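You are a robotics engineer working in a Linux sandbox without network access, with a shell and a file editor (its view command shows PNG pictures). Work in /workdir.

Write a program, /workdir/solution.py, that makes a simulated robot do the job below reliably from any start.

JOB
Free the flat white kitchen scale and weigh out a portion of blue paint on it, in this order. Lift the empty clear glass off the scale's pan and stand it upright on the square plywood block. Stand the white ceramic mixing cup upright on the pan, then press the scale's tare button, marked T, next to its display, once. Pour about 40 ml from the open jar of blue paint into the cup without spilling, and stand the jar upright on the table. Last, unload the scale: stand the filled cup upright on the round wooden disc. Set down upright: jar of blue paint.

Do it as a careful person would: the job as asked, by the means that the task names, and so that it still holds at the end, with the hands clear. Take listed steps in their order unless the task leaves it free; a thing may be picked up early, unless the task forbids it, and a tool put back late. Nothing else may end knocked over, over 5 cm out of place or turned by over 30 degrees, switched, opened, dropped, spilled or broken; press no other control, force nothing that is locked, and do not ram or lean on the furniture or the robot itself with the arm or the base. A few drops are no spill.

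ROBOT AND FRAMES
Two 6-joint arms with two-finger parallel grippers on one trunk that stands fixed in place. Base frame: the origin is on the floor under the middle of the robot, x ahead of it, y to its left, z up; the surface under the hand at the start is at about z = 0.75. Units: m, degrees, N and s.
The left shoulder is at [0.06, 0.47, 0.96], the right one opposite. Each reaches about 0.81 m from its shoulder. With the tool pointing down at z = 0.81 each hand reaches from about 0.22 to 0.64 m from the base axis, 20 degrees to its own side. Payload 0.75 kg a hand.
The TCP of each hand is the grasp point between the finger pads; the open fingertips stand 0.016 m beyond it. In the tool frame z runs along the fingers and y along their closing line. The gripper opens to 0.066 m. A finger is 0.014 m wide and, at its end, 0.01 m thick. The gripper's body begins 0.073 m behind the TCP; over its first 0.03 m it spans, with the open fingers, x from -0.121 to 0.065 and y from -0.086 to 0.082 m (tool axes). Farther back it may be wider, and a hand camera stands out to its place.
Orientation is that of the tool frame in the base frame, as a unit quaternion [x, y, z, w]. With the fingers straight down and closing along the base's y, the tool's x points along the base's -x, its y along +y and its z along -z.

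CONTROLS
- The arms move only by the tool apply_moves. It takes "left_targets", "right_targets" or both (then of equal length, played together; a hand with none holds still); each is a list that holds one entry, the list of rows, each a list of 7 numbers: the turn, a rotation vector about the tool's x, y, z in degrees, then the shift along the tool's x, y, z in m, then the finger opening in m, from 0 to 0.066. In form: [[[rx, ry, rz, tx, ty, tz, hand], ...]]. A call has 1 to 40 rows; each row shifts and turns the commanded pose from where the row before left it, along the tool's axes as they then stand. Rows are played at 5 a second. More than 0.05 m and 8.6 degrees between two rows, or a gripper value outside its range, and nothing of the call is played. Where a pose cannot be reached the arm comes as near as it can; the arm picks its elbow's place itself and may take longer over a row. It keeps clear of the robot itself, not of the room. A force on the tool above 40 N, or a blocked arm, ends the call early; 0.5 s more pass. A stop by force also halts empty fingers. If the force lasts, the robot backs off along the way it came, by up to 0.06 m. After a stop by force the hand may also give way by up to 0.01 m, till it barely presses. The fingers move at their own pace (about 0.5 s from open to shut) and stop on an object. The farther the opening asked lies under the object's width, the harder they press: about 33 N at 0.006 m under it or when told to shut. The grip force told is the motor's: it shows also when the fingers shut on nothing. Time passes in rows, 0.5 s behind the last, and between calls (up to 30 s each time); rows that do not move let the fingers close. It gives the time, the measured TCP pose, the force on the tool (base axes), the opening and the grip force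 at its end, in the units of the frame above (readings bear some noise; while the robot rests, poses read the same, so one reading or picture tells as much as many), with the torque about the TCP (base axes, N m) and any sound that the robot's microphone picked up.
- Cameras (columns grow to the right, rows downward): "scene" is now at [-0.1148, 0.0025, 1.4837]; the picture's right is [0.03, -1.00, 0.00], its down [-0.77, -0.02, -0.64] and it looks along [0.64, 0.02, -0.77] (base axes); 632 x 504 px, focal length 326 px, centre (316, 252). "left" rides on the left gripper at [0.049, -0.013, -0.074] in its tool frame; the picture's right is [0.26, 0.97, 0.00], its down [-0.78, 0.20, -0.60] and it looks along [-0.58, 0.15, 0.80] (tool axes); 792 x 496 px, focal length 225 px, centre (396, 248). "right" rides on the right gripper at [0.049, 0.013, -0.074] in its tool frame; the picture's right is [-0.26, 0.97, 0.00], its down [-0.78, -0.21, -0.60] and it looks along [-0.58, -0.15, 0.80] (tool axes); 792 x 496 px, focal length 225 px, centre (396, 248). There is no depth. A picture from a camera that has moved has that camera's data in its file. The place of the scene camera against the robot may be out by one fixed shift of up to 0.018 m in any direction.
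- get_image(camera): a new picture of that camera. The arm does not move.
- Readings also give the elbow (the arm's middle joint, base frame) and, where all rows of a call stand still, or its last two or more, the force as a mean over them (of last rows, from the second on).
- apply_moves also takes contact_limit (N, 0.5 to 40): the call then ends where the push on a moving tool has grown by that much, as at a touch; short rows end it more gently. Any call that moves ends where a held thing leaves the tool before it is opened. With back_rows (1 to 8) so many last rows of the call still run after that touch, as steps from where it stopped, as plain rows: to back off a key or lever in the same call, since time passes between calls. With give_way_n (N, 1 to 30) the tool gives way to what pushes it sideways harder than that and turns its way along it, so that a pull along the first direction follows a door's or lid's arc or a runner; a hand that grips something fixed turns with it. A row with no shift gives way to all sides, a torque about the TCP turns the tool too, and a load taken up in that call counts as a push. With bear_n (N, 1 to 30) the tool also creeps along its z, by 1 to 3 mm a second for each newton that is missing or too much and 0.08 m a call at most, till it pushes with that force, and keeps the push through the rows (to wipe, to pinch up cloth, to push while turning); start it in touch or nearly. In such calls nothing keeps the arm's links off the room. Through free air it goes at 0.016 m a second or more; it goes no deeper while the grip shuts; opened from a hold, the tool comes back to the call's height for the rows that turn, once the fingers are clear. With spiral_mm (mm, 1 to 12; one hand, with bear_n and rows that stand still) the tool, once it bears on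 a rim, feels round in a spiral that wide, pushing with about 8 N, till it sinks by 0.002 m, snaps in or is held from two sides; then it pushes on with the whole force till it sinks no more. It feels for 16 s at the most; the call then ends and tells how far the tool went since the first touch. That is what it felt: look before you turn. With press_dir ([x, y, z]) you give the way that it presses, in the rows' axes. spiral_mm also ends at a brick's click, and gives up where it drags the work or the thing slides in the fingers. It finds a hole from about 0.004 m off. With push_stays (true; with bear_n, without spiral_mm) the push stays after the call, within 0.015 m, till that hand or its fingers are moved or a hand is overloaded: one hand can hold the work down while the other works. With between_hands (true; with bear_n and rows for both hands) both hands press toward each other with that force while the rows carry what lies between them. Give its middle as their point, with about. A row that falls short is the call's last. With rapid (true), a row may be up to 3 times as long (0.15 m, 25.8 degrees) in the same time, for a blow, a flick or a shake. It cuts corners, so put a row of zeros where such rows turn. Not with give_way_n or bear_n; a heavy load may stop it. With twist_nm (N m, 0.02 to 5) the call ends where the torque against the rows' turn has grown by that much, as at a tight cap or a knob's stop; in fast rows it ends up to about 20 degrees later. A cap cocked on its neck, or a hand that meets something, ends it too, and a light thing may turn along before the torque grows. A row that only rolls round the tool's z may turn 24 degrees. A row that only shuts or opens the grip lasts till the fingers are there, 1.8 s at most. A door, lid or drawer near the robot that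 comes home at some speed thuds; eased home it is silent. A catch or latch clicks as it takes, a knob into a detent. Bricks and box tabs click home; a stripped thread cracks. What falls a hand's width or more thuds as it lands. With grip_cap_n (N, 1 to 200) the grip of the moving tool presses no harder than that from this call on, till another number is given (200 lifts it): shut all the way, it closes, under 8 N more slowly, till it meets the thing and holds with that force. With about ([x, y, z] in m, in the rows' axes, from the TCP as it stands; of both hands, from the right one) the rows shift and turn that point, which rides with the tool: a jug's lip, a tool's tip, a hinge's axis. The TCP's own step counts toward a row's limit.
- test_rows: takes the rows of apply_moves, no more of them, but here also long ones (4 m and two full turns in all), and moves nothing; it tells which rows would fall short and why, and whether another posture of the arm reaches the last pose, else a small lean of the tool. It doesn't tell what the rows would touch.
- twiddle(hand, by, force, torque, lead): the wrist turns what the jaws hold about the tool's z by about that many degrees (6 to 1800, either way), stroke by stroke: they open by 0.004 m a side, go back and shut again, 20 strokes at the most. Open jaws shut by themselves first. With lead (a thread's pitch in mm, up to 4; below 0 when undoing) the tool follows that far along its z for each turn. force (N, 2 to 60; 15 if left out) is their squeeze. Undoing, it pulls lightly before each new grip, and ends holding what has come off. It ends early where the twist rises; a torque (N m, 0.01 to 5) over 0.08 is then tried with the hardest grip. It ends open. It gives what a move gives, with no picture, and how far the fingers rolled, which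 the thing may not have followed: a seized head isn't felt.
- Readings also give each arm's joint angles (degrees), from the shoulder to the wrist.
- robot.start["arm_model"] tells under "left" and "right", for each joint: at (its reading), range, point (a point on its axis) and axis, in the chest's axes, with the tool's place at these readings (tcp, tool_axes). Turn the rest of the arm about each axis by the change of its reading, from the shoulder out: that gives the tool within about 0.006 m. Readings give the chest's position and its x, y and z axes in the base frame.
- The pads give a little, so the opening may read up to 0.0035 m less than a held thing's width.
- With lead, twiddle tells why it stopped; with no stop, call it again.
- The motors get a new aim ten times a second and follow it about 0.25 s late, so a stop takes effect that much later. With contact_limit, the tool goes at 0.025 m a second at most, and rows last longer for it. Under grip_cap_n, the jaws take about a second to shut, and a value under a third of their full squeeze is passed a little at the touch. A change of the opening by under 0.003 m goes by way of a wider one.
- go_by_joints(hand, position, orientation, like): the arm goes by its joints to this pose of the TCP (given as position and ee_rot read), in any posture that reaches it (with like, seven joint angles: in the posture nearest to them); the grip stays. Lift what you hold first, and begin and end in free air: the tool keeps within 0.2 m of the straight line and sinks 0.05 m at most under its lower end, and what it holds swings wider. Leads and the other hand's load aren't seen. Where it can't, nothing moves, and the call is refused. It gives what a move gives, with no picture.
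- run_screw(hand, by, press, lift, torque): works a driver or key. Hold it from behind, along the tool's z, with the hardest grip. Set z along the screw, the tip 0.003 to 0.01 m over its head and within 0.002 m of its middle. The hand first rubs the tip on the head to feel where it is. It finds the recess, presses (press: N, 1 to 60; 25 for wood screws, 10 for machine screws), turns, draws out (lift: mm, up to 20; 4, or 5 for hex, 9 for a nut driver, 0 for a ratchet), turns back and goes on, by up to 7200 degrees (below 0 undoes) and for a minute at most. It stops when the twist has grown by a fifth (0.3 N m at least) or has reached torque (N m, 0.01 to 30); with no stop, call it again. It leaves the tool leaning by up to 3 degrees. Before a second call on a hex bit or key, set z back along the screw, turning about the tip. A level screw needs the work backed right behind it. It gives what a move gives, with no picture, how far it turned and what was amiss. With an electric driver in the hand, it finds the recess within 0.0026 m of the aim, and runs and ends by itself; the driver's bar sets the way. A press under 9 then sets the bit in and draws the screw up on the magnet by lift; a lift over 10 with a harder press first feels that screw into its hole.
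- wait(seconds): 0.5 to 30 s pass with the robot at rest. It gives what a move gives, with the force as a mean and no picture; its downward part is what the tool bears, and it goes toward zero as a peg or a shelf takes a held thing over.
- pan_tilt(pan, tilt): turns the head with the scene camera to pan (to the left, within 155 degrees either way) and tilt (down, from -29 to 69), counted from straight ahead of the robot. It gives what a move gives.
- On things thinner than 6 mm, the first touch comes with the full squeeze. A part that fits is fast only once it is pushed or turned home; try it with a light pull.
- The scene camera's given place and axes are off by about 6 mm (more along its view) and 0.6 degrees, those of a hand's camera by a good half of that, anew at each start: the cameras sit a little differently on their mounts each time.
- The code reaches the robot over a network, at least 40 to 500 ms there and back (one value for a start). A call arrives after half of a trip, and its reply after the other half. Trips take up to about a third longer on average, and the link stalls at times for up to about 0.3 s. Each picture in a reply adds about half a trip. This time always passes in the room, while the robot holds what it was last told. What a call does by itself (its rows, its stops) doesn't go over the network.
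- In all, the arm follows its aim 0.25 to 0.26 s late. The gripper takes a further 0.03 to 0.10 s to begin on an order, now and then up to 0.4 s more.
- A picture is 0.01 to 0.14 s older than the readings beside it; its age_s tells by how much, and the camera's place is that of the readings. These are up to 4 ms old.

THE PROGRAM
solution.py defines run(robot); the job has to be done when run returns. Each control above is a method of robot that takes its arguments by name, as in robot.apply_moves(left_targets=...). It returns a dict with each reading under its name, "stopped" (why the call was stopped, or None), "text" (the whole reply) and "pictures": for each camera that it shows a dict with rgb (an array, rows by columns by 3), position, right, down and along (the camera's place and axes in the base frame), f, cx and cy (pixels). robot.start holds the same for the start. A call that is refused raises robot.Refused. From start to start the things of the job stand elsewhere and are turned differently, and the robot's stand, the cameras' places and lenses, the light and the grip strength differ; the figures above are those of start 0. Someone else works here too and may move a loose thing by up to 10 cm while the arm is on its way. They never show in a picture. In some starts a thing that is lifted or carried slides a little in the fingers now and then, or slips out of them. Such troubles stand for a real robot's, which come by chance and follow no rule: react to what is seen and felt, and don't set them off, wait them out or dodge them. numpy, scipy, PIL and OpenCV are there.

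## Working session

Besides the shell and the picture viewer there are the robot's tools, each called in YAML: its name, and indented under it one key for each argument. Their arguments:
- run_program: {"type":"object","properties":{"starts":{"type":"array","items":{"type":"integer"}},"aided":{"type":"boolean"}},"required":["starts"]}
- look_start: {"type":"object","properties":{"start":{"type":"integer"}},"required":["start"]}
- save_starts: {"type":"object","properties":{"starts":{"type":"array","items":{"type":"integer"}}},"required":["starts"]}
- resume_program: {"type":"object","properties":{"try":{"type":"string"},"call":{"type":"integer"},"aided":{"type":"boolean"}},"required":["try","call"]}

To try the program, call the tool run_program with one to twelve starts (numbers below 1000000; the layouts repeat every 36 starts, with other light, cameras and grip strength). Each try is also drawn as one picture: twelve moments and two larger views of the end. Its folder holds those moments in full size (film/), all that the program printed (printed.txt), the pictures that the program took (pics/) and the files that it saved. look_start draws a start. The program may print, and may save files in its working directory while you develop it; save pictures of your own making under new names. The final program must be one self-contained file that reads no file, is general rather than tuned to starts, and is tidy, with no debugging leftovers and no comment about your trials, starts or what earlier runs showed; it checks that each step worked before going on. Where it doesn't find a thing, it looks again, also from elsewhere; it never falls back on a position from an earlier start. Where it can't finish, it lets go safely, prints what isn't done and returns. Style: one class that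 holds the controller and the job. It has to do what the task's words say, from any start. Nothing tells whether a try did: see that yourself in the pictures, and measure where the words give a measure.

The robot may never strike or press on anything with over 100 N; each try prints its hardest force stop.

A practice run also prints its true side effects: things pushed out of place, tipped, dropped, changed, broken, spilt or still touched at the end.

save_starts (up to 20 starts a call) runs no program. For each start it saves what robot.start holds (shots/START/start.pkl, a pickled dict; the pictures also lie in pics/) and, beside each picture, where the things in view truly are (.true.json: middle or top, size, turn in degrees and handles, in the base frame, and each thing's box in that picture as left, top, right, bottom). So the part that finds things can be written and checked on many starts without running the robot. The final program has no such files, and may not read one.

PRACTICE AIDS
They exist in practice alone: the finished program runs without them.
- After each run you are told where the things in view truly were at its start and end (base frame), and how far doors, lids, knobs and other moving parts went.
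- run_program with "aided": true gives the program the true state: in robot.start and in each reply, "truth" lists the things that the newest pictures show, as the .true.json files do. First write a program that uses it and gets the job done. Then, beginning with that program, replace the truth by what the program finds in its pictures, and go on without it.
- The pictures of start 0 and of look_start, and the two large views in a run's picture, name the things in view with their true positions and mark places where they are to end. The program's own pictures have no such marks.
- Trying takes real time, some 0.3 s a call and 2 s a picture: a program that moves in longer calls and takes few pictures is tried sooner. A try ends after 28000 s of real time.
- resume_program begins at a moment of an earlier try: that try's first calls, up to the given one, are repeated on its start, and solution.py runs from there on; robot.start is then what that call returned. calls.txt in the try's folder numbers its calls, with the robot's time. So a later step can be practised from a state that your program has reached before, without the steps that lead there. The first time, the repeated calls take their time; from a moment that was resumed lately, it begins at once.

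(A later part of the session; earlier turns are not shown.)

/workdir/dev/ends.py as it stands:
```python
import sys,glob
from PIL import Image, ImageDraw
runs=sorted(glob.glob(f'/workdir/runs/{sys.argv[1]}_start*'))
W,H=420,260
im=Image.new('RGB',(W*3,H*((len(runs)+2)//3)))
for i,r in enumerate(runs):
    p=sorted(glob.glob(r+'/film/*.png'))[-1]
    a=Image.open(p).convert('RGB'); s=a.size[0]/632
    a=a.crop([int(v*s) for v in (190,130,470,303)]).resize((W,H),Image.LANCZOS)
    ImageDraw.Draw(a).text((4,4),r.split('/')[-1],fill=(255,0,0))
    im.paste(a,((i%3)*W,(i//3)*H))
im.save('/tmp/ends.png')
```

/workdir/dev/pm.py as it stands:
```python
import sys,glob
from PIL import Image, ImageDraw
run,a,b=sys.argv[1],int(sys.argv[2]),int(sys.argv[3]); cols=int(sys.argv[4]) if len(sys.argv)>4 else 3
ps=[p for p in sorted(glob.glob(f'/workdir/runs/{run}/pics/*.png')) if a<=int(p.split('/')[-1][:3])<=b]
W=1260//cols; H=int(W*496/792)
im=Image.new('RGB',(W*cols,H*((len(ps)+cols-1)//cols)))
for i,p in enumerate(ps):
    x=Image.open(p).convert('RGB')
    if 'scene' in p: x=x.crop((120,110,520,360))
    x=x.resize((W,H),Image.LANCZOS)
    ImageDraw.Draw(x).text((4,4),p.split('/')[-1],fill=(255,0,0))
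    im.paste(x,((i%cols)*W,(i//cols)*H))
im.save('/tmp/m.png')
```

View /tmp/ends.png

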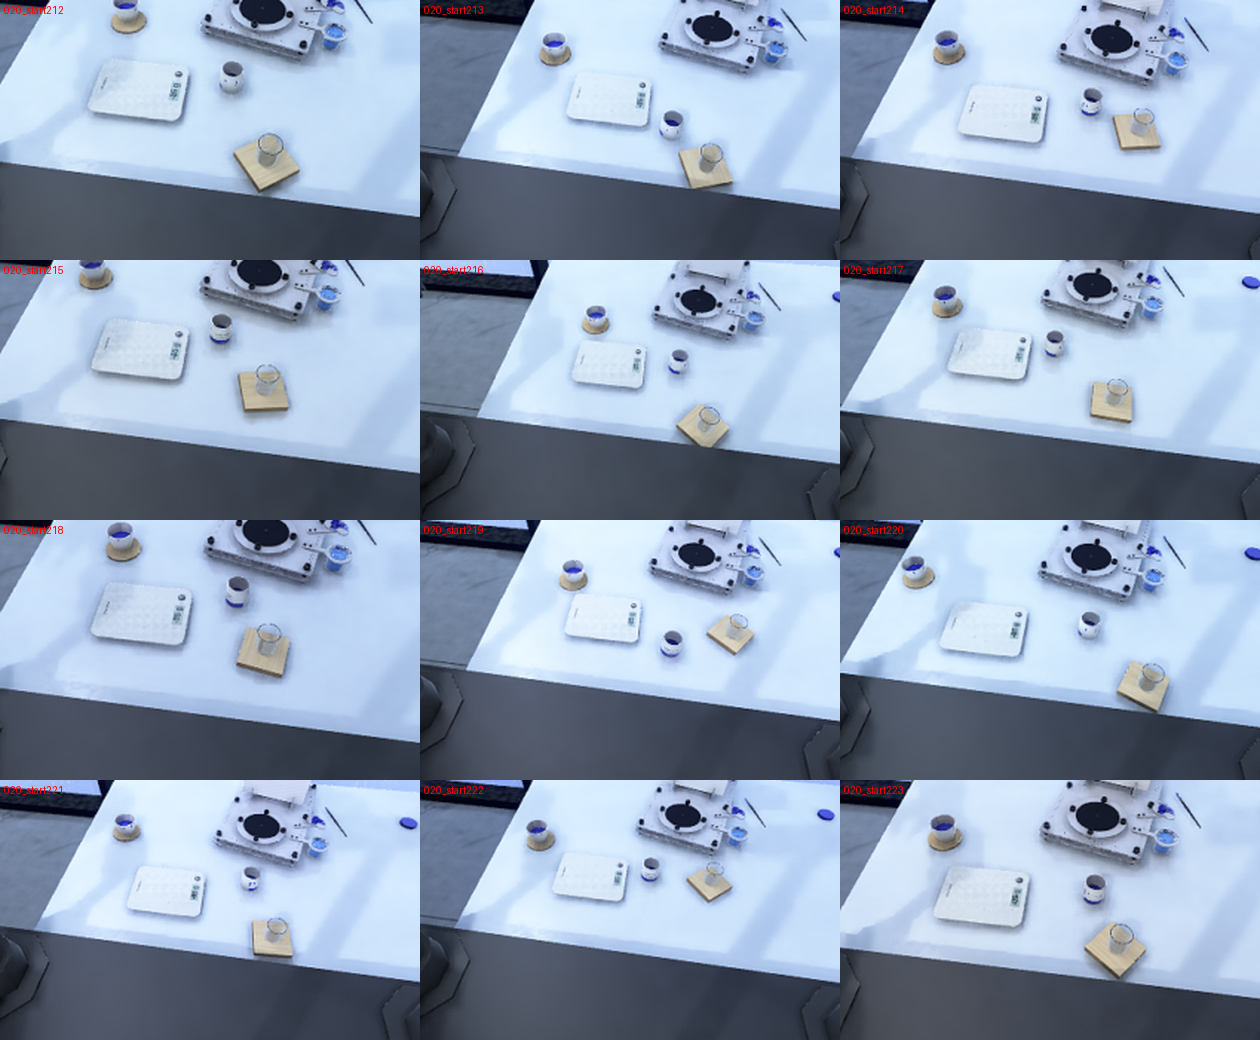

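run_program:
  starts: [224,225,226,227,228,229,230,231,232,233,234,235]

```text
start 224: the program ran to its end; ended at 421 s after 257 calls; force stops 0; side effects: none; picture: runs/021_start224/film.png
truly, at the start (base frame, m): spare rinse glass middle [0.45, 0.118, 0.797], turned -90.0 degrees; plywood block middle [0.262, -0.276, 0.759], turned -145.0 degrees; mixing cup middle [0.385, 0.368, 0.776], turned -46.0 degrees; kitchen scale pan top [0.45, 0.118, 0.768], turned 0.0 degrees; jar of blue paint middle [0.404, -0.066, 0.781], turned -83.0 degrees; white table top [0.669, -0.462, 0.75], turned -90.0 degrees; wooden disc middle [0.669, 0.179, 0.754], turned 114.0 degrees; kitchen scale middle [0.45, 0.1, 0.759], turned 0.0 degrees
truly, at the end (base frame, m): spare rinse glass middle [0.261, -0.279, 0.797], turned -44.0 degrees; plywood block middle [0.264, -0.275, 0.759], turned -145.0 degrees; mixing cup middle [0.69, 0.181, 0.785], turned -5.0 degrees; kitchen scale pan top [0.45, 0.118, 0.768], turned 0.0 degrees; kitchen scale tare button middle [0.505, 0.014, 0.769], slid to -0.0 (shut 0.0, open 0.002); jar of blue paint middle [0.39, -0.093, 0.781], turned -73.0 degrees; white table top [0.669, -0.462, 0.75], turned -90.0 degrees; wooden disc middle [0.673, 0.178, 0.754], turned 114.0 degrees
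truly, parts that move: kitchen scale tare button slides from 0 (shut) to 2 (open) mm: -0 at the start, -0 to 2 on the way, -0 at the end; black turntable turns from 0 (shut) to 360 (open) degrees: -0 at the start, -0 to -0 on the way, -0 at the end
Done, with 54 g of paint in the cup.

start 225: the program ran to its end; ended at 335 s after 193 calls; force stops 0; side effects: none; picture: runs/021_start225/film.png
truly, at the start (base frame, m): spare rinse glass middle [0.45, 0.218, 0.797], turned -90.0 degrees; plywood block middle [0.284, -0.197, 0.759], turned -157.0 degrees; mixing cup middle [0.312, 0.44, 0.776], turned -104.0 degrees; kitchen scale pan top [0.45, 0.218, 0.768], turned 0.0 degrees; jar of blue paint middle [0.303, 0.014, 0.781], turned 126.0 degrees; white table top [0.669, -0.362, 0.75], turned -90.0 degrees; wooden disc middle [0.628, 0.345, 0.754], turned -95.0 degrees; kitchen scale middle [0.45, 0.2, 0.759], turned 0.0 degrees
truly, at the end (base frame, m): spare rinse glass middle [0.287, -0.197, 0.797], turned 169.0 degrees; plywood block middle [0.284, -0.198, 0.759], turned -157.0 degrees; mixing cup middle [0.633, 0.342, 0.785], turned -135.0 degrees; kitchen scale pan top [0.45, 0.218, 0.768], turned 0.0 degrees; kitchen scale tare button middle [0.505, 0.114, 0.769], slid to -0.0 (shut 0.0, open 0.002); jar of blue paint middle [0.303, 0.011, 0.781], turned 126.0 degrees; white table top [0.669, -0.362, 0.75], turned -90.0 degrees; wooden disc middle [0.63, 0.345, 0.754], turned -95.0 degrees
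truly, parts that move: kitchen scale tare button slides from 0 (shut) to 2 (open) mm: -0 at the start, -0 to 2 on the way, -0 at the end; black turntable turns from 0 (shut) to 360 (open) degrees: -0 at the start, -0 to -0 on the way, -0 at the end
Done, with 53 g of paint in the cup.

start 226: the program ran to its end; ended at 312 s after 184 calls; force stops 0; side effects: none; picture: runs/021_start226/film.png
truly, at the start (base frame, m): spare rinse glass middle [0.4, 0.168, 0.797], turned -90.0 degrees; plywood block middle [0.426, -0.194, 0.759], turned 132.0 degrees; mixing cup middle [0.228, 0.341, 0.776], turned 166.0 degrees; kitchen scale pan top [0.4, 0.168, 0.768], turned 0.0 degrees; kitchen scale tare button middle [0.455, 0.064, 0.769], slid to -0.0 (shut 0.0, open 0.002); jar of blue paint middle [0.323, -0.041, 0.781], turned 44.0 degrees; white table top [0.619, -0.412, 0.75], turned -90.0 degrees; wooden disc middle [0.556, 0.439, 0.754], turned -121.0 degrees; kitchen scale middle [0.4, 0.15, 0.759], turned 0.0 degrees
truly, at the end (base frame, m): spare rinse glass middle [0.429, -0.193, 0.797], turned -67.0 degrees; plywood block middle [0.426, -0.194, 0.759], turned 132.0 degrees; mixing cup middle [0.559, 0.442, 0.785], turned -113.0 degrees; kitchen scale pan top [0.4, 0.168, 0.768], turned 0.0 degrees; jar of blue paint middle [0.325, -0.041, 0.781], turned 46.0 degrees; white table top [0.619, -0.412, 0.75], turned -90.0 degrees; wooden disc middle [0.557, 0.439, 0.754], turned -121.0 degrees
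truly, parts that move: kitchen scale tare button slides from 0 (shut) to 2 (open) mm: -0 at the start, -0 to 2 on the way, -0 at the end; black turntable turns from 0 (shut) to 360 (open) degrees: -0 at the start, -0 to -0 on the way, -0 at the end
Done, with 52 g of paint in the cup.

start 227: the program ran to its end; ended at 303 s after 186 calls; force stops 0; side effects: none; picture: runs/021_start227/film.png
truly, at the start (base frame, m): spare rinse glass middle [0.4, 0.218, 0.797], turned -90.0 degrees; plywood block middle [0.268, -0.109, 0.759], turned -5.0 degrees; mixing cup middle [0.236, 0.366, 0.776], turned 96.0 degrees; kitchen scale pan top [0.4, 0.218, 0.768], turned 0.0 degrees; kitchen scale tare button middle [0.455, 0.114, 0.769], slid to -0.0 (shut 0.0, open 0.002); jar of blue paint middle [0.383, 0.035, 0.781], turned -98.0 degrees; white table top [0.619, -0.362, 0.75], turned -90.0 degrees; wooden disc middle [0.51, 0.476, 0.754], turned -111.0 degrees; kitchen scale middle [0.4, 0.2, 0.759], turned 0.0 degrees; black turntable middle [0.686, -0.082, 0.813], turned to -0.0 degrees (shut 0.0, open 360.0); rinse glass middle [0.635, -0.274, 0.779], turned -105.0 degrees
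truly, at the end (base frame, m): spare rinse glass middle [0.268, -0.108, 0.797], turned -147.0 degrees; plywood block middle [0.268, -0.109, 0.759], turned -5.0 degrees; mixing cup middle [0.514, 0.477, 0.785], turned 126.0 degrees; kitchen scale pan top [0.4, 0.218, 0.768], turned 0.0 degrees; jar of blue paint middle [0.398, 0.026, 0.781], turned -96.0 degrees; white table top [0.619, -0.362, 0.75], turned -90.0 degrees; wooden disc middle [0.511, 0.476, 0.754], turned -111.0 degrees
truly, parts that move: kitchen scale tare button slides from 0 (shut) to 2 (open) mm: -0 at the start, -0 to 2 on the way, -0 at the end; black turntable turns from 0 (shut) to 360 (open) degrees: -0 at the start, -0 to -0 on the way, -0 at the end
Done, with 54 g of paint in the cup.

start 228: the program ran to its end; ended at 411 s after 204 calls; force stops 0; side effects: none; picture: runs/021_start228/film.png
truly, at the start (base frame, m): spare rinse glass middle [0.4, 0.168, 0.797], turned -90.0 degrees; plywood block middle [0.323, -0.245, 0.759], turned -156.0 degrees; mixing cup middle [0.228, 0.349, 0.776], turned 138.0 degrees; kitchen scale pan top [0.4, 0.168, 0.768], turned 0.0 degrees; jar of blue paint middle [0.346, -0.122, 0.781], turned -113.0 degrees; white table top [0.619, -0.412, 0.75], turned -90.0 degrees; wooden disc middle [0.525, 0.374, 0.754], turned -17.0 degrees; kitchen scale middle [0.4, 0.15, 0.759], turned 0.0 degrees; black turntable middle [0.686, -0.132, 0.813], turned to -0.0 degrees (shut 0.0, open 360.0)
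truly, at the end (base frame, m): spare rinse glass middle [0.329, -0.247, 0.797], turned -158.0 degrees; plywood block middle [0.324, -0.245, 0.759], turned -156.0 degrees; mixing cup middle [0.527, 0.373, 0.785], turned -144.0 degrees; kitchen scale pan top [0.4, 0.168, 0.768], turned 0.0 degrees; jar of blue paint middle [0.371, -0.123, 0.781], turned -113.0 degrees; white table top [0.619, -0.412, 0.75], turned -90.0 degrees; wooden disc middle [0.526, 0.374, 0.754], turned -17.0 degrees; rinse glass middle [0.635, -0.324, 0.779], turned -105.0 degrees
truly, parts that move: black turntable turns from 0 (shut) to 360 (open) degrees: -0 at the start, -0 to -0 on the way, -0 at the end; kitchen scale tare button slides from 0 (shut) to 2 (open) mm: -0 at the start, -0 to 2 on the way, -0 at the end
Done, with 52 g of paint in the cup.

start 229: the program ran to its end; ended at 378 s after 217 calls; force stops 0; side effects: none; picture: runs/021_start229/film.png
truly, at the start (base frame, m): spare rinse glass middle [0.4, 0.168, 0.797], turned -90.0 degrees; plywood block middle [0.274, -0.228, 0.759], turned 163.0 degrees; mixing cup middle [0.329, 0.365, 0.776], turned 27.0 degrees; kitchen scale pan top [0.4, 0.168, 0.768], turned 0.0 degrees; kitchen scale tare button middle [0.455, 0.064, 0.769], slid to -0.0 (shut 0.0, open 0.002); jar of blue paint middle [0.476, -0.027, 0.781], turned -47.0 degrees; white table top [0.619, -0.412, 0.75], turned -90.0 degrees; wooden disc middle [0.514, 0.405, 0.754], turned -10.0 degrees; kitchen scale middle [0.4, 0.15, 0.759], turned 0.0 degrees
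truly, at the end (base frame, m): spare rinse glass middle [0.278, -0.228, 0.797], turned -119.0 degrees; plywood block middle [0.275, -0.227, 0.759], turned 163.0 degrees; mixing cup middle [0.518, 0.403, 0.785], turned 41.0 degrees; kitchen scale pan top [0.395, 0.173, 0.768], turned -1.0 degrees; jar of blue paint middle [0.477, -0.028, 0.781], turned -48.0 degrees; white table top [0.619, -0.412, 0.75], turned -90.0 degrees; wooden disc middle [0.515, 0.405, 0.754], turned -10.0 degrees
truly, parts that move: kitchen scale tare button slides from 0 (shut) to 2 (open) mm: -0 at the start, -0 to 1.3 on the way, -0 at the end; black turntable turns from 0 (shut) to 360 (open) degrees: -0 at the start, -0 to -0 on the way, -0 at the end
Done, with 52 g of paint in the cup.

start 230: the program ran to its end; ended at 361 s after 197 calls; force stops 0; side effects: none; picture: runs/021_start230/film.png
truly, at the start (base frame, m): spare rinse glass middle [0.4, 0.168, 0.797], turned -90.0 degrees; plywood block middle [0.268, -0.185, 0.759], turned 73.0 degrees; mixing cup middle [0.239, 0.367, 0.776], turned -60.0 degrees; kitchen scale pan top [0.4, 0.168, 0.768], turned 0.0 degrees; kitchen scale tare button middle [0.455, 0.064, 0.769], slid to -0.0 (shut 0.0, open 0.002); jar of blue paint middle [0.315, -0.053, 0.781], turned 24.0 degrees; white table top [0.619, -0.412, 0.75], turned -90.0 degrees; wooden disc middle [0.574, 0.266, 0.754], turned -168.0 degrees; kitchen scale middle [0.4, 0.15, 0.759], turned 0.0 degrees
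truly, at the end (base frame, m): spare rinse glass middle [0.272, -0.182, 0.797], turned 162.0 degrees; plywood block middle [0.268, -0.185, 0.759], turned 74.0 degrees; mixing cup middle [0.585, 0.261, 0.785], turned -1.0 degrees; kitchen scale pan top [0.4, 0.168, 0.768], turned 0.0 degrees; jar of blue paint middle [0.32, -0.049, 0.781], turned -72.0 degrees; white table top [0.619, -0.412, 0.75], turned -90.0 degrees; wooden disc middle [0.576, 0.265, 0.754], turned -169.0 degrees
truly, parts that move: kitchen scale tare button slides from 0 (shut) to 2 (open) mm: -0 at the start, -0 to 2 on the way, -0 at the end; black turntable turns from 0 (shut) to 360 (open) degrees: -0 at the start, -0 to -0 on the way, -0 at the end
Done, with 51 g of paint in the cup.

start 231: the program ran to its end; ended at 376 s after 222 calls; force stops 0; side effects: none; picture: runs/021_start231/film.png
truly, at the start (base frame, m): spare rinse glass middle [0.45, 0.118, 0.797], turned -90.0 degrees; plywood block middle [0.265, -0.19, 0.759], turned -91.0 degrees; mixing cup middle [0.278, 0.231, 0.776], turned 16.0 degrees; kitchen scale pan top [0.45, 0.118, 0.768], turned 0.0 degrees; jar of blue paint middle [0.52, -0.134, 0.781], turned 79.0 degrees; white table top [0.669, -0.462, 0.75], turned -90.0 degrees; wooden disc middle [0.586, 0.36, 0.754], turned 77.0 degrees; kitchen scale middle [0.45, 0.1, 0.759], turned 0.0 degrees
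truly, at the end (base frame, m): spare rinse glass middle [0.266, -0.189, 0.797], turned 174.0 degrees; plywood block middle [0.265, -0.191, 0.759], turned -91.0 degrees; mixing cup middle [0.589, 0.363, 0.785], turned 76.0 degrees; kitchen scale pan top [0.45, 0.118, 0.768], turned 0.0 degrees; jar of blue paint middle [0.374, -0.071, 0.781], turned 99.0 degrees; white table top [0.669, -0.462, 0.75], turned -90.0 degrees; wooden disc middle [0.587, 0.359, 0.754], turned 77.0 degrees
truly, parts that move: black turntable turns from 0 (shut) to 360 (open) degrees: -0 at the start, -0 to -0 on the way, -0 at the end; kitchen scale tare button slides from 0 (shut) to 2 (open) mm: -0 at the start, -0 to 2 on the way, -0 at the end
Done, with 54 g of paint in the cup.

start 232: the program ran to its end; ended at 411 s after 207 calls; force stops 0; side effects: none; picture: runs/021_start232/film.png
truly, at the start (base frame, m): spare rinse glass middle [0.4, 0.118, 0.797], turned -90.0 degrees; plywood block middle [0.312, -0.205, 0.759], turned 92.0 degrees; mixing cup middle [0.269, 0.36, 0.776], turned 17.0 degrees; kitchen scale pan top [0.4, 0.118, 0.768], turned 0.0 degrees; kitchen scale tare button middle [0.455, 0.014, 0.769], slid to -0.0 (shut 0.0, open 0.002); jar of blue paint middle [0.367, -0.074, 0.781], turned -107.0 degrees; white table top [0.619, -0.462, 0.75], turned -90.0 degrees; wooden disc middle [0.584, 0.374, 0.754], turned -22.0 degrees; kitchen scale middle [0.4, 0.1, 0.759], turned 0.0 degrees; black turntable middle [0.686, -0.182, 0.813], turned to -0.0 degrees (shut 0.0, open 360.0)
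truly, at the end (base frame, m): spare rinse glass middle [0.314, -0.205, 0.797], turned -155.0 degrees; plywood block middle [0.313, -0.204, 0.759], turned 92.0 degrees; mixing cup middle [0.588, 0.375, 0.785], turned 42.0 degrees; kitchen scale pan top [0.4, 0.118, 0.768], turned 0.0 degrees; jar of blue paint middle [0.369, -0.068, 0.781], turned -64.0 degrees; white table top [0.619, -0.462, 0.75], turned -90.0 degrees; wooden disc middle [0.587, 0.373, 0.754], turned -21.0 degrees; rinse glass middle [0.635, -0.374, 0.779], turned -105.0 degrees
truly, parts that move: kitchen scale tare button slides from 0 (shut) to 2 (open) mm: -0 at the start, -0 to 2 on the way, -0 at the end; black turntable turns from 0 (shut) to 360 (open) degrees: -0 at the start, -0 to -0 on the way, -0 at the end
Trouble (pour the paint): the left hand was stopped (stopped in row 10 (left hand): the held thing left the tool; the commanded pose is now the measured one)
Done, with 53 g of paint in the cup.

start 233: the program ran to its end; ended at 389 s after 229 calls; force stops 0; side effects: none; picture: runs/021_start233/film.png
truly, at the start (base frame, m): spare rinse glass middle [0.4, 0.118, 0.797], turned -90.0 degrees; plywood block middle [0.293, -0.115, 0.759], turned 19.0 degrees; mixing cup middle [0.335, 0.283, 0.776], turned -179.0 degrees; kitchen scale pan top [0.4, 0.118, 0.768], turned 0.0 degrees; kitchen scale tare button middle [0.455, 0.014, 0.769], slid to -0.0 (shut 0.0, open 0.002); jar of blue paint middle [0.453, -0.156, 0.781], turned -143.0 degrees; white table top [0.619, -0.462, 0.75], turned -90.0 degrees; wooden disc middle [0.586, 0.383, 0.754], turned 86.0 degrees; kitchen scale middle [0.4, 0.1, 0.759], turned 0.0 degrees; black turntable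 middle [0.686, -0.182, 0.813], turned to -0.0 degrees (shut 0.0, open 360.0)
truly, at the end (base frame, m): spare rinse glass middle [0.295, -0.121, 0.797], turned -85.0 degrees; plywood block middle [0.293, -0.116, 0.759], turned 19.0 degrees; mixing cup middle [0.595, 0.385, 0.785], turned -154.0 degrees; kitchen scale pan top [0.4, 0.118, 0.768], turned 0.0 degrees; kitchen scale tare button middle [0.455, 0.014, 0.769], slid to -0.0 (shut 0.0, open 0.002); jar of blue paint middle [0.457, -0.097, 0.781], turned -137.0 degrees; white table top [0.619, -0.462, 0.75], turned -90.0 degrees; wooden disc middle [0.587, 0.383, 0.754], turned 86.0 degrees; rinse glass middle [0.635, -0.374, 0.779], turned -105.0 degrees
truly, parts that move: kitchen scale tare button slides from 0 (shut) to 2 (open) mm: -0 at the start, -0 to 2 on the way, -0 at the end; black turntable turns from 0 (shut) to 360 (open) degrees: -0 at the start, -0 to -0 on the way, -0 at the end
Done, with 53 g of paint in the cup.

start 234: the program ran to its end; ended at 367 s after 188 calls; force stops 0; side effects: none; picture: runs/021_start234/film.png
truly, at the start (base frame, m): spare rinse glass middle [0.4, 0.168, 0.797], turned -90.0 degrees; plywood block middle [0.412, -0.172, 0.759], turned -38.0 degrees; mixing cup middle [0.264, 0.421, 0.776], turned 103.0 degrees; kitchen scale pan top [0.4, 0.168, 0.768], turned 0.0 degrees; kitchen scale tare button middle [0.455, 0.064, 0.769], slid to -0.0 (shut 0.0, open 0.002); jar of blue paint middle [0.394, -0.013, 0.781], turned -136.0 degrees; white table top [0.619, -0.412, 0.75], turned -90.0 degrees; wooden disc middle [0.639, 0.377, 0.754], turned 32.0 degrees; kitchen scale middle [0.4, 0.15, 0.759], turned 0.0 degrees
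truly, at the end (base frame, m): spare rinse glass middle [0.416, -0.171, 0.797], turned -64.0 degrees; plywood block middle [0.415, -0.171, 0.759], turned -38.0 degrees; mixing cup middle [0.643, 0.372, 0.785], turned 88.0 degrees; kitchen scale pan top [0.4, 0.168, 0.768], turned 0.0 degrees; jar of blue paint middle [0.399, -0.043, 0.781], turned -139.0 degrees; white table top [0.619, -0.412, 0.75], turned -90.0 degrees; wooden disc middle [0.641, 0.377, 0.754], turned 32.0 degrees
truly, parts that move: kitchen scale tare button slides from 0 (shut) to 2 (open) mm: -0 at the start, -0 to 2 on the way, -0 at the end; black turntable turns from 0 (shut) to 360 (open) degrees: -0 at the start, -0 to -0 on the way, -0 at the end
Done, with 53 g of paint in the cup.

start 235: the program ran to its end; ended at 493 s after 271 calls; force stops 0; side effects: none; picture: runs/021_start235/film.png
truly, at the start (base frame, m): spare rinse glass middle [0.45, 0.118, 0.797], turned -90.0 degrees; plywood block middle [0.311, -0.138, 0.759], turned 125.0 degrees; mixing cup middle [0.366, 0.34, 0.776], turned -176.0 degrees; kitchen scale pan top [0.45, 0.118, 0.768], turned 0.0 degrees; jar of blue paint middle [0.45, -0.134, 0.781], turned -69.0 degrees; white table top [0.669, -0.462, 0.75], turned -90.0 degrees; wooden disc middle [0.667, 0.265, 0.754], turned -35.0 degrees; kitchen scale middle [0.45, 0.1, 0.759], turned 0.0 degrees; black turntable middle [0.736, -0.182, 0.813], turned to -0.0 degrees (shut 0.0, open 360.0)
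truly, at the end (base frame, m): spare rinse glass middle [0.308, -0.13, 0.797], turned -86.0 degrees; plywood block middle [0.312, -0.14, 0.759], turned 125.0 degrees; mixing cup middle [0.672, 0.267, 0.785], turned -116.0 degrees; kitchen scale pan top [0.45, 0.118, 0.768], turned 0.0 degrees; jar of blue paint middle [0.285, -0.004, 0.781], turned -28.0 degrees; white table top [0.669, -0.462, 0.75], turned -90.0 degrees; wooden disc middle [0.67, 0.264, 0.754], turned -35.0 degrees
truly, parts that move: black turntable turns from 0 (shut) to 360 (open) degrees: -0 at the start, -0 to -0 on the way, -0 at the end; kitchen scale tare button slides from 0 (shut) to 2 (open) mm: -0 at the start, -0 to 2 on the way, -0 at the end
The jar has slid in the fingers and is taken anew.
Done, with 52 g of paint in the cup.
```

```bash
cd /workdir; python3 dev/ends.py 021; ls runs/021_start229/pics | grep png | tr '\n' ' ' | sed 's/.png//g'; cat dev/wrap.py
```

```text
000_left 000_right 000_scene 001_left 002_right 007_scene 010_right 015_left 018_left 020_left 027_left 030_left 032_left 035_left 050_left 055_right 057_right 064_right 066_right 069_right 071_right 072_right 088_right 091_left 094_left 099_left 101_left 104_left 106_left 107_scene 108_left 123_left 125_left 127_left 143_left 145_left 147_left 153_left 155_left 157_left 159_left 160_left 164_right 167_right 169_right 171_right 173_right 176_right 178_right 180_right 182_right 184_right 186_right 188_right 190_right 195_right 197_scene 199_left 213_left 215_scene 217_left 219_left 224_left 227_left 229_left 231_left 232_left 246_left 248_scene import sys,time,pickle,copy,traceback; sys.path[:0]=['/workdir','/workdir/dev']
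import numpy as np, job
from job import *
np.set_printoptions(precision=1,suppress=True,linewidth=220)
NM={'kitchen scale':'scale','plywood block':'block','wooden disc':'disc','jar of blue paint':'jar','spare rinse glass':'glass','mixing cup':'cup'}
KEEP=('state','covariance','floor','upright','held','mount','lens','oriented','command','opening','parked','pressed','poured','reply')
FAKE=False
class Rob:
    def __init__(s,r,j): s.r=r; s.j=j; s.start=r.start; s.Refused=r.Refused; s.n=0
    def __getattr__(s,name):
        f=getattr(s.r,name)
        def g(**k):
            r=f(**k); s.n+=1; s.j.called(name,k,r); return r
        return g
class Dbg(PaintWeigher):
    def __init__(s,robot):
        s.f=open('mylog.txt','w'); s.T={}; s.looks=[]; s.calls=[]; s.depth=0; s.helds=[]; s.rng=np.random.default_rng(int(abs(robot.start['left_position'][0])*1e4)); s.t0=time.time(); s.t=0
        super().__init__(Rob(robot,s)); s.truth(robot.start)
    def say(s,*a): print(f'{s.robot.n:3d} {s.t:5.0f}',' '*s.depth,*a,file=s.f,flush=True)
    def truth(s,r):
        for t in r.get('truth',[]):
            n=NM.get(t['name'])
            if n:
                c=np.array(t['centre']); o=s.T.get(n)
                if o is not None and (np.abs(c-o[0]).max()>0.0015 or abs(t['tilt']-o[1])>1) and not(s.held and s.held['name']==n): s.say('   TRUE',n,'moved',(c-o[0])*1000,'tilt',t['tilt'])
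                s.T[n]=(c,t['tilt'],t['yaw'])
            if 'button' in t['name'] and t['now']>0.0003: s.say('   TRUE button',t['now'])
    def called(s,name,k,r):
        s.t=r.get('time_s',s.t); s.truth(r)
        if name=='apply_moves':
            h='left' if 'left_targets' in k else 'right'; p=np.array(r[h+'_position']); R=Rotation.from_quat(r[h+'_ee_rot']).as_matrix(); c=s.command[h]; x=''
            if s.held and s.held['name'] in s.T and s.held['hand']==h:
                tp,tR=s.corrected(h,(p,R),s.state); n=s.held['name']; x=f"{n} off {(s.T[n][0]-tp-tR@(s.held['foot']+s.held['axes']@UP*SHAPE[n][3]/2))*1000} tilt {s.T[n][1]}"
            s.say('  mv',h[0],len(k[h+'_targets'][0]),p*1000,'lag',(p-c[0])*1000,'F',np.array(r[h+'_ft_force']),'w',round(r[h+'_width']*1000,1),x,r['stopped'] or '',r.get('sound','') or '')
            s.calls.append((s.robot.n,h,c,{a:b for a,b in r.items() if a not in('pictures','truth')}))
    def look(s,eye,wanted=(),anywhere=False):
        snap=copy.deepcopy({k:getattr(s,k) for k in KEEP if k!='reply'}); snap['reply']={k:v for k,v in s.reply.items() if k not in('pictures','arm_model')}
        old={n:s.place(n) for n in s.floor}; v=super().look(eye,wanted,anywhere)
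        s.looks.append(dict(n=s.robot.n,eye=eye,wanted=set(wanted),anywhere=anywhere,snap=snap,pic=s.pic,T=dict(s.T),post=(s.state.copy(),dict(s.floor)),seen=v['seen']))
        e=' '.join(f"{n}{(s.place(n)-old.get(n,s.place(n)))[:2]*1000}"+(f"e{(s.place(n)-s.T[n][0])[:2]*1000}" if n in s.T else '') for n in SHAPE if n in v['seen'])
        s.say('look',eye,e,'q',s.state[s.at[eye+' joints']] if eye!='scene' else ''); return v
    def prepare(s,name,picture):
        s.pic=dict(picture,rgb=cv2.imencode('.png',picture['rgb'])[1]); return super().prepare(name,picture)
    def view(s,name):
        v=super().view(name)
        if s.held and s.held['hand']==name:
            n=s.held['name']; tp,tR=s.pose(name); off=(s.T[n][0]-tp-tR@(s.held['foot']+s.held['axes']@UP*SHAPE[n][3]/2)) if n in s.T else None
            snap=copy.deepcopy({k:getattr(s,k) for k in KEEP if k!='reply'}); snap['reply']={k:v for k,v in s.reply.items() if k not in('pictures','arm_model')}
            first=not s.held.get('dev'); s.held['dev']=1; s.helds.append(dict(n=s.robot.n,eye=name,snap=snap,pic=s.pic,off=off,first=first))
            if first and FAKE:
                d=s.rng.choice([0,0,.006,.010,.014,.018])*(0.7 if n=='cup' else 1)
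                if d:
                    h,s.held=s.held,None; s.say('FAKE slide',d); s.set_fingers(name,GRIP[n]['opening']); s.settle(name,(tp+d*UP,tR),(.002,.002)); s.set_fingers(name,0.0); s.held=h
        return v
    def has_slid(s): r=super().has_slid(); r and s.say('SLID',s.helds[-1]['off']); return r
    def read_display(s,v): g=super().read_display(v); s.say('DISPLAY',g); return g
    def save(s): pickle.dump((s.looks,s.calls),open('log.pkl','wb')); pickle.dump(s.helds,open('held.pkl','wb')); print(f'sim {s.t:.0f}s real {time.time()-s.t0:.0f}s calls {s.robot.n} pics {len(s.looks)}')
def wrap(n):
    f=getattr(PaintWeigher,n)
    def g(s,*a,**k):
        s.say(n,*[x if not isinstance(x,np.ndarray) else x*1000 for x in a if isinstance(x,(str,int,float,np.ndarray)) or n=='pick']); s.depth+=1
        try: return f(s,*a,**k)
        except RuntimeError as e: s.say('RAISE',e); raise
        finally: s.depth-=1
    setattr(Dbg,n,g)
for n in 'pick put set_down inspect find feel_down release tare pour set_aside back_off check park visit'.split(): wrap(n)
def run(robot):
    j=Dbg(robot)
    try: j.run()
    except Exception: traceback.print_exc(limit=-3); j.say(traceback.format_exc())
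    finally: j.save()
```

View /tmp/ends.png

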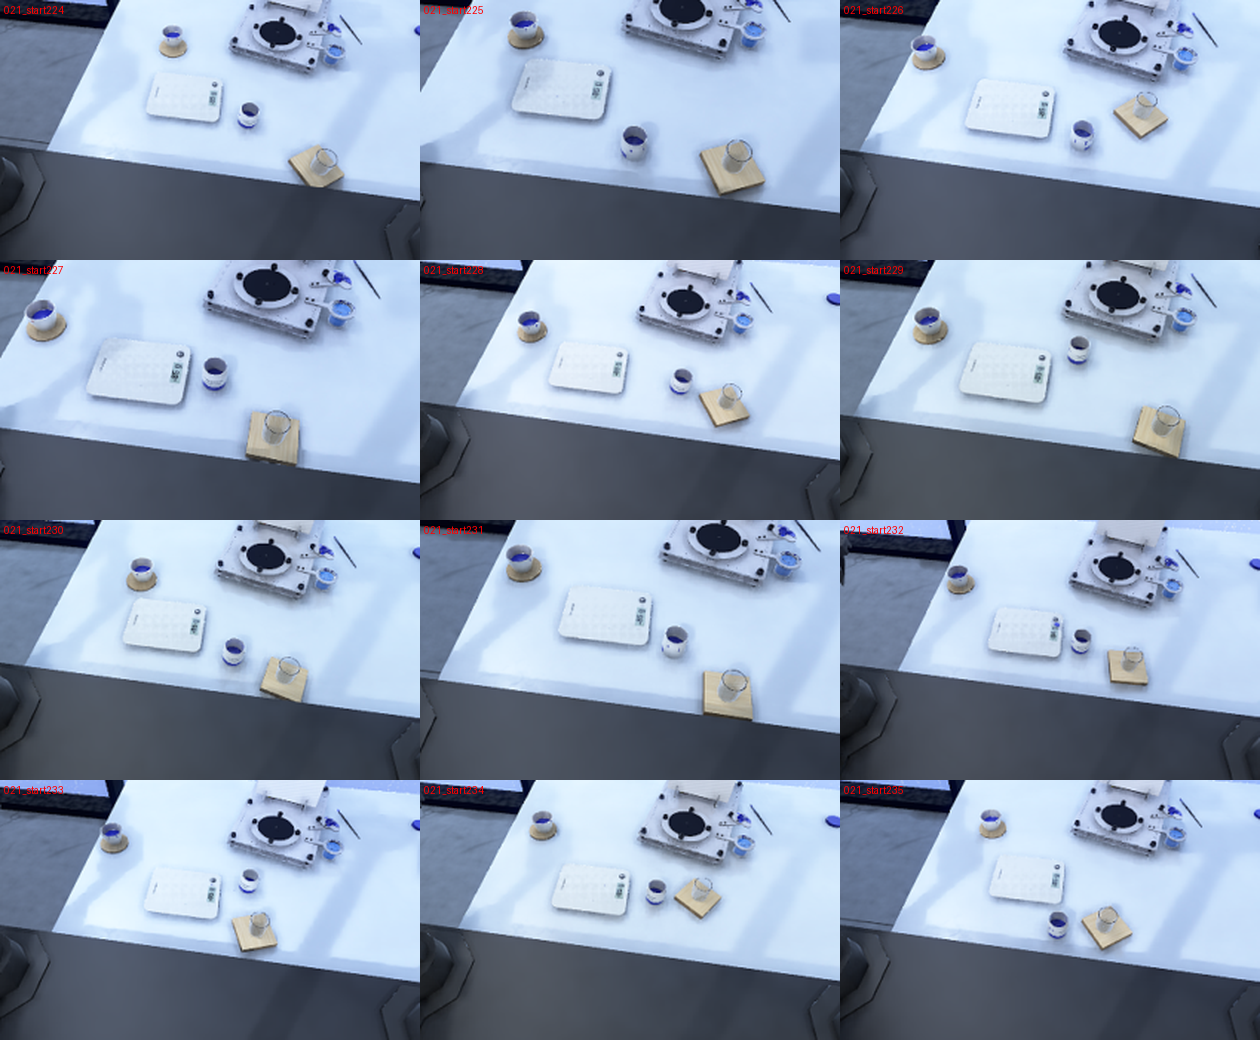

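```bash
cd /workdir; ls runs/021_start232/pics | grep png | tr '\n' ' ' | sed 's/.png//g'; python3 dev/pm.py 021_start229 123 147; cp /tmp/m.png /tmp/m1.png
```

```text
000_left 000_right 000_scene 001_left 002_right 007_scene 010_right 015_left 020_right 022_right 028_right 031_right 034_right 037_right 038_right 054_right 058_left 061_left 067_left 069_left 071_left 074_left 075_scene 076_left 088_left 090_left 092_left 108_left 111_left 113_left 119_left 121_left 126_scene 128_left 130_left 136_left 138_left 141_left 143_left 144_left 148_right 151_right 154_right 156_right 158_right 160_right 162_right 164_right 167_right 169_right 171_right 173_right 175_right 177_right 182_right 184_scene 186_left 198_left 200_scene 202_left 205_left 215_left 217_left 219_left 221_left 222_left 235_left 238_scene 240_right 
```

View /tmp/m1.png

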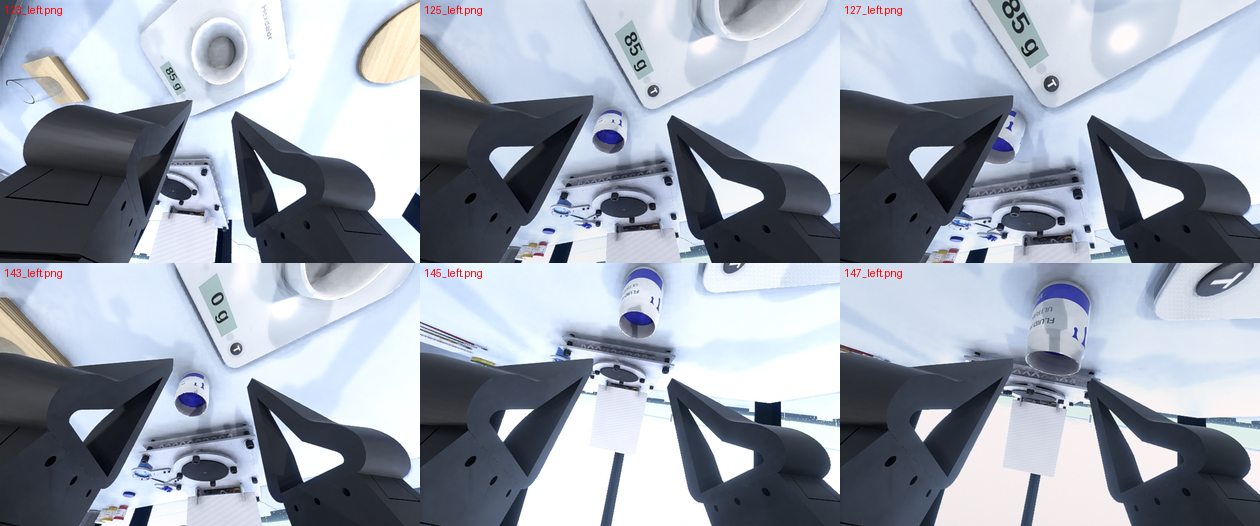

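```bash
cd /workdir; python3 dev/pm.py 021_start232 113 154 3; sed -n '98,116p' runs/021_start232/calls.txt | tr '\n' ';'
```

```text
98 201.9 s get_image;99 205.1 s apply_moves;100 206.8 s apply_moves;101 214.8 s apply_moves;102 215.2 s get_image;103 222.9 s apply_moves;104 223.2 s get_image;105 226.3 s apply_moves;106 226.6 s get_image;107 228.7 s apply_moves;108 230.1 s apply_moves;109 231.5 s apply_moves;110 233.0 s apply_moves;111 233.3 s get_image;112 235.9 s apply_moves;113 236.2 s get_image;114 239.3 s apply_moves;115 239.6 s get_image;116 248.1 s apply_moves;
```

View /tmp/m.png

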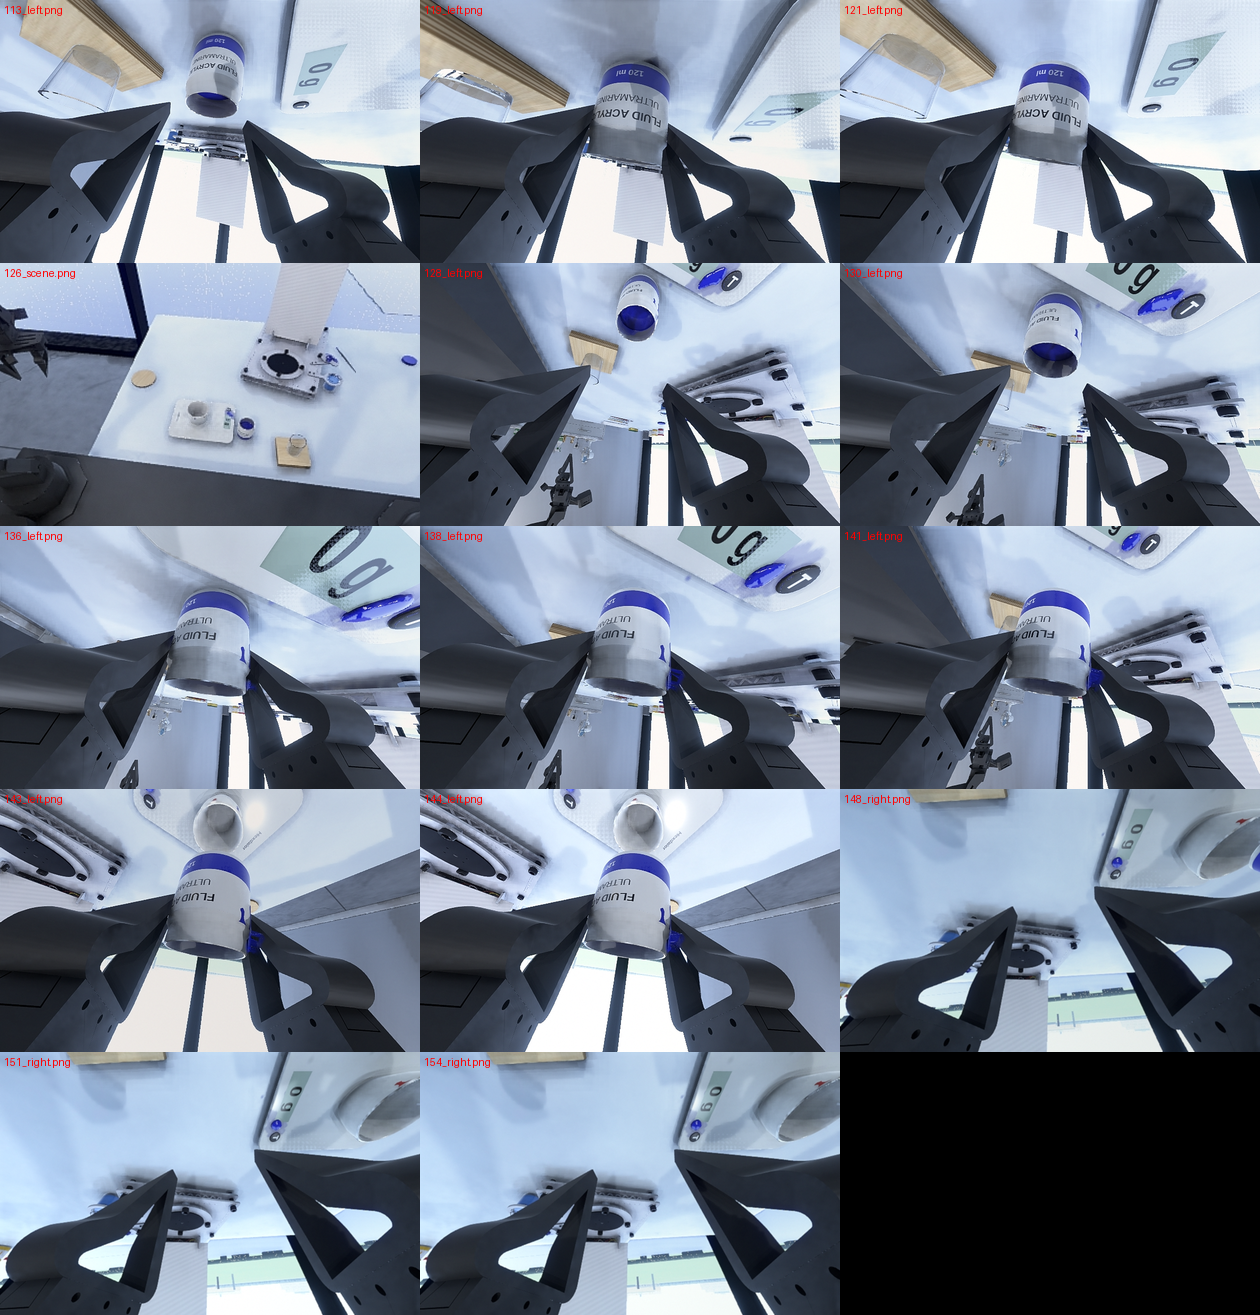

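```bash
cd /workdir; cp dev/sol_wrap.py solution.py; cat solution.py; cat dev/lg.sh
```

```text
import sys; sys.path.insert(0,'/workdir/dev')
from wrap import run
#!/bin/bash
# lg.sh RUN from to : compact log
awk -v a=$2 -v b=$3 '$1>=a && $1<=b' $(ls -d /workdir/runs/$1* | head -1)/mylog.txt | grep -v " park " | sed 's/  */ /g; s/\[ /[/g' | cut -c1-${4:-150}
```

run_program:
  starts: [229,208,224,212]
  aided: true

```text
start 229: the program ran to its end; ended at 366 s after 214 calls; force stops 0; side effects: none; picture: runs/022_start229/film.png
truly, at the start (base frame, m): spare rinse glass middle [0.4, 0.168, 0.797], turned -90.0 degrees; plywood block middle [0.274, -0.228, 0.759], turned 163.0 degrees; mixing cup middle [0.329, 0.365, 0.776], turned 27.0 degrees; kitchen scale pan top [0.4, 0.168, 0.768], turned 0.0 degrees; kitchen scale tare button middle [0.455, 0.064, 0.769], slid to -0.0 (shut 0.0, open 0.002); jar of blue paint middle [0.476, -0.027, 0.781], turned -47.0 degrees; white table top [0.619, -0.412, 0.75], turned -90.0 degrees; wooden disc middle [0.514, 0.405, 0.754], turned -10.0 degrees; kitchen scale middle [0.4, 0.15, 0.759], turned 0.0 degrees
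truly, at the end (base frame, m): spare rinse glass middle [0.278, -0.228, 0.797], turned -120.0 degrees; plywood block middle [0.274, -0.228, 0.759], turned 163.0 degrees; mixing cup middle [0.518, 0.408, 0.785], turned 39.0 degrees; kitchen scale pan top [0.4, 0.168, 0.768], turned 0.0 degrees; jar of blue paint middle [0.48, -0.028, 0.781], turned -48.0 degrees; white table top [0.619, -0.412, 0.75], turned -90.0 degrees; wooden disc middle [0.516, 0.405, 0.754], turned -10.0 degrees
truly, parts that move: kitchen scale tare button slides from 0 (shut) to 2 (open) mm: -0 at the start, -0 to 2 on the way, -0 at the end; black turntable turns from 0 (shut) to 360 (open) degrees: -0 at the start, -0 to -0 on the way, -0 at the end
Done, with 53 g of paint in the cup.
sim 365s real 376s calls 214 pics 44

start 208: the program ran to its end; ended at 360 s after 222 calls; force stops 0; side effects: none; picture: runs/022_start208/film.png
truly, at the start (base frame, m): spare rinse glass middle [0.35, 0.118, 0.797], turned -90.0 degrees; plywood block middle [0.329, -0.22, 0.759], turned -140.0 degrees; mixing cup middle [0.264, 0.362, 0.776], turned 16.0 degrees; kitchen scale pan top [0.35, 0.118, 0.768], turned 0.0 degrees; kitchen scale tare button middle [0.405, 0.014, 0.769], slid to -0.0 (shut 0.0, open 0.002); jar of blue paint middle [0.428, -0.077, 0.781], turned -74.0 degrees; white table top [0.569, -0.462, 0.75], turned -90.0 degrees; wooden disc middle [0.428, 0.378, 0.754], turned 53.0 degrees; kitchen scale middle [0.35, 0.1, 0.759], turned 0.0 degrees; black turntable middle [0.636, -0.182, 0.813], turned to -0.0 degrees (shut 0.0, open 360.0); rinse glass middle [0.585, -0.374, 0.779], turned -105.0 degrees
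truly, at the end (base frame, m): spare rinse glass middle [0.333, -0.224, 0.797], turned -163.0 degrees; plywood block middle [0.331, -0.219, 0.759], turned -140.0 degrees; mixing cup middle [0.433, 0.376, 0.785], turned 29.0 degrees; kitchen scale pan top [0.35, 0.118, 0.768], turned 0.0 degrees; jar of blue paint middle [0.433, -0.082, 0.781], turned -77.0 degrees; white table top [0.569, -0.462, 0.75], turned -90.0 degrees; wooden disc middle [0.428, 0.378, 0.754], turned 53.0 degrees; rinse glass middle [0.585, -0.374, 0.779], turned -105.0 degrees
truly, parts that move: kitchen scale tare button slides from 0 (shut) to 2 (open) mm: -0 at the start, -0 to 2 on the way, -0 at the end; black turntable turns from 0 (shut) to 360 (open) degrees: -0 at the start, -0 to -0 on the way, -0 at the end
The jar has slid in the fingers and is taken anew.
Done, with 53 g of paint in the cup.
sim 359s real 381s calls 222 pics 48

start 224: the program ran to its end; ended at 343 s after 199 calls; force stops 0; side effects: none; picture: runs/022_start224/film.png
truly, at the start (base frame, m): spare rinse glass middle [0.45, 0.118, 0.797], turned -90.0 degrees; plywood block middle [0.262, -0.276, 0.759], turned -145.0 degrees; mixing cup middle [0.385, 0.368, 0.776], turned -46.0 degrees; kitchen scale pan top [0.45, 0.118, 0.768], turned 0.0 degrees; jar of blue paint middle [0.404, -0.066, 0.781], turned -83.0 degrees; white table top [0.669, -0.462, 0.75], turned -90.0 degrees; wooden disc middle [0.669, 0.179, 0.754], turned 114.0 degrees; kitchen scale middle [0.45, 0.1, 0.759], turned 0.0 degrees
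truly, at the end (base frame, m): spare rinse glass middle [0.26, -0.28, 0.797], turned -44.0 degrees; plywood block middle [0.262, -0.276, 0.759], turned -145.0 degrees; mixing cup middle [0.684, 0.179, 0.785], turned -14.0 degrees; kitchen scale pan top [0.45, 0.118, 0.768], turned 0.0 degrees; jar of blue paint middle [0.393, -0.093, 0.781], turned -73.0 degrees; white table top [0.669, -0.462, 0.75], turned -90.0 degrees; wooden disc middle [0.67, 0.178, 0.754], turned 114.0 degrees
truly, parts that move: kitchen scale tare button slides from 0 (shut) to 2 (open) mm: -0 at the start, -0 to 2 on the way, -0 at the end; black turntable turns from 0 (shut) to 360 (open) degrees: -0 at the start, -0 to -0 on the way, -0 at the end
Done, with 53 g of paint in the cup.
sim 342s real 349s calls 199 pics 45

start 212: the program ran to its end; ended at 344 s after 186 calls; force stops 0; side effects: none; picture: runs/022_start212/film.png
truly, at the start (base frame, m): spare rinse glass middle [0.45, 0.218, 0.797], turned -90.0 degrees; plywood block middle [0.292, -0.106, 0.759], turned -54.0 degrees; mixing cup middle [0.401, 0.409, 0.776], turned -138.0 degrees; kitchen scale pan top [0.45, 0.218, 0.768], turned 0.0 degrees; jar of blue paint middle [0.495, -0.019, 0.781], turned 101.0 degrees; white table top [0.669, -0.362, 0.75], turned -90.0 degrees; wooden disc middle [0.697, 0.292, 0.754], turned -106.0 degrees; kitchen scale middle [0.45, 0.2, 0.759], turned 0.0 degrees
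truly, at the end (base frame, m): spare rinse glass middle [0.295, -0.107, 0.797], turned -138.0 degrees; plywood block middle [0.292, -0.106, 0.759], turned -54.0 degrees; mixing cup middle [0.705, 0.287, 0.785], turned -172.0 degrees; kitchen scale pan top [0.45, 0.218, 0.768], turned 0.0 degrees; jar of blue paint middle [0.497, -0.017, 0.781], turned 104.0 degrees; white table top [0.669, -0.362, 0.75], turned -90.0 degrees; wooden disc middle [0.699, 0.292, 0.754], turned -107.0 degrees
truly, parts that move: black turntable turns from 0 (shut) to 360 (open) degrees: -0 at the start, -0 to -0 on the way, -0 at the end; kitchen scale tare button slides from 0 (shut) to 2 (open) mm: -0 at the start, -0 to 2 on the way, -0 at the end
Done, with 52 g of paint in the cup.
sim 344s real 361s calls 186 pics 41
```

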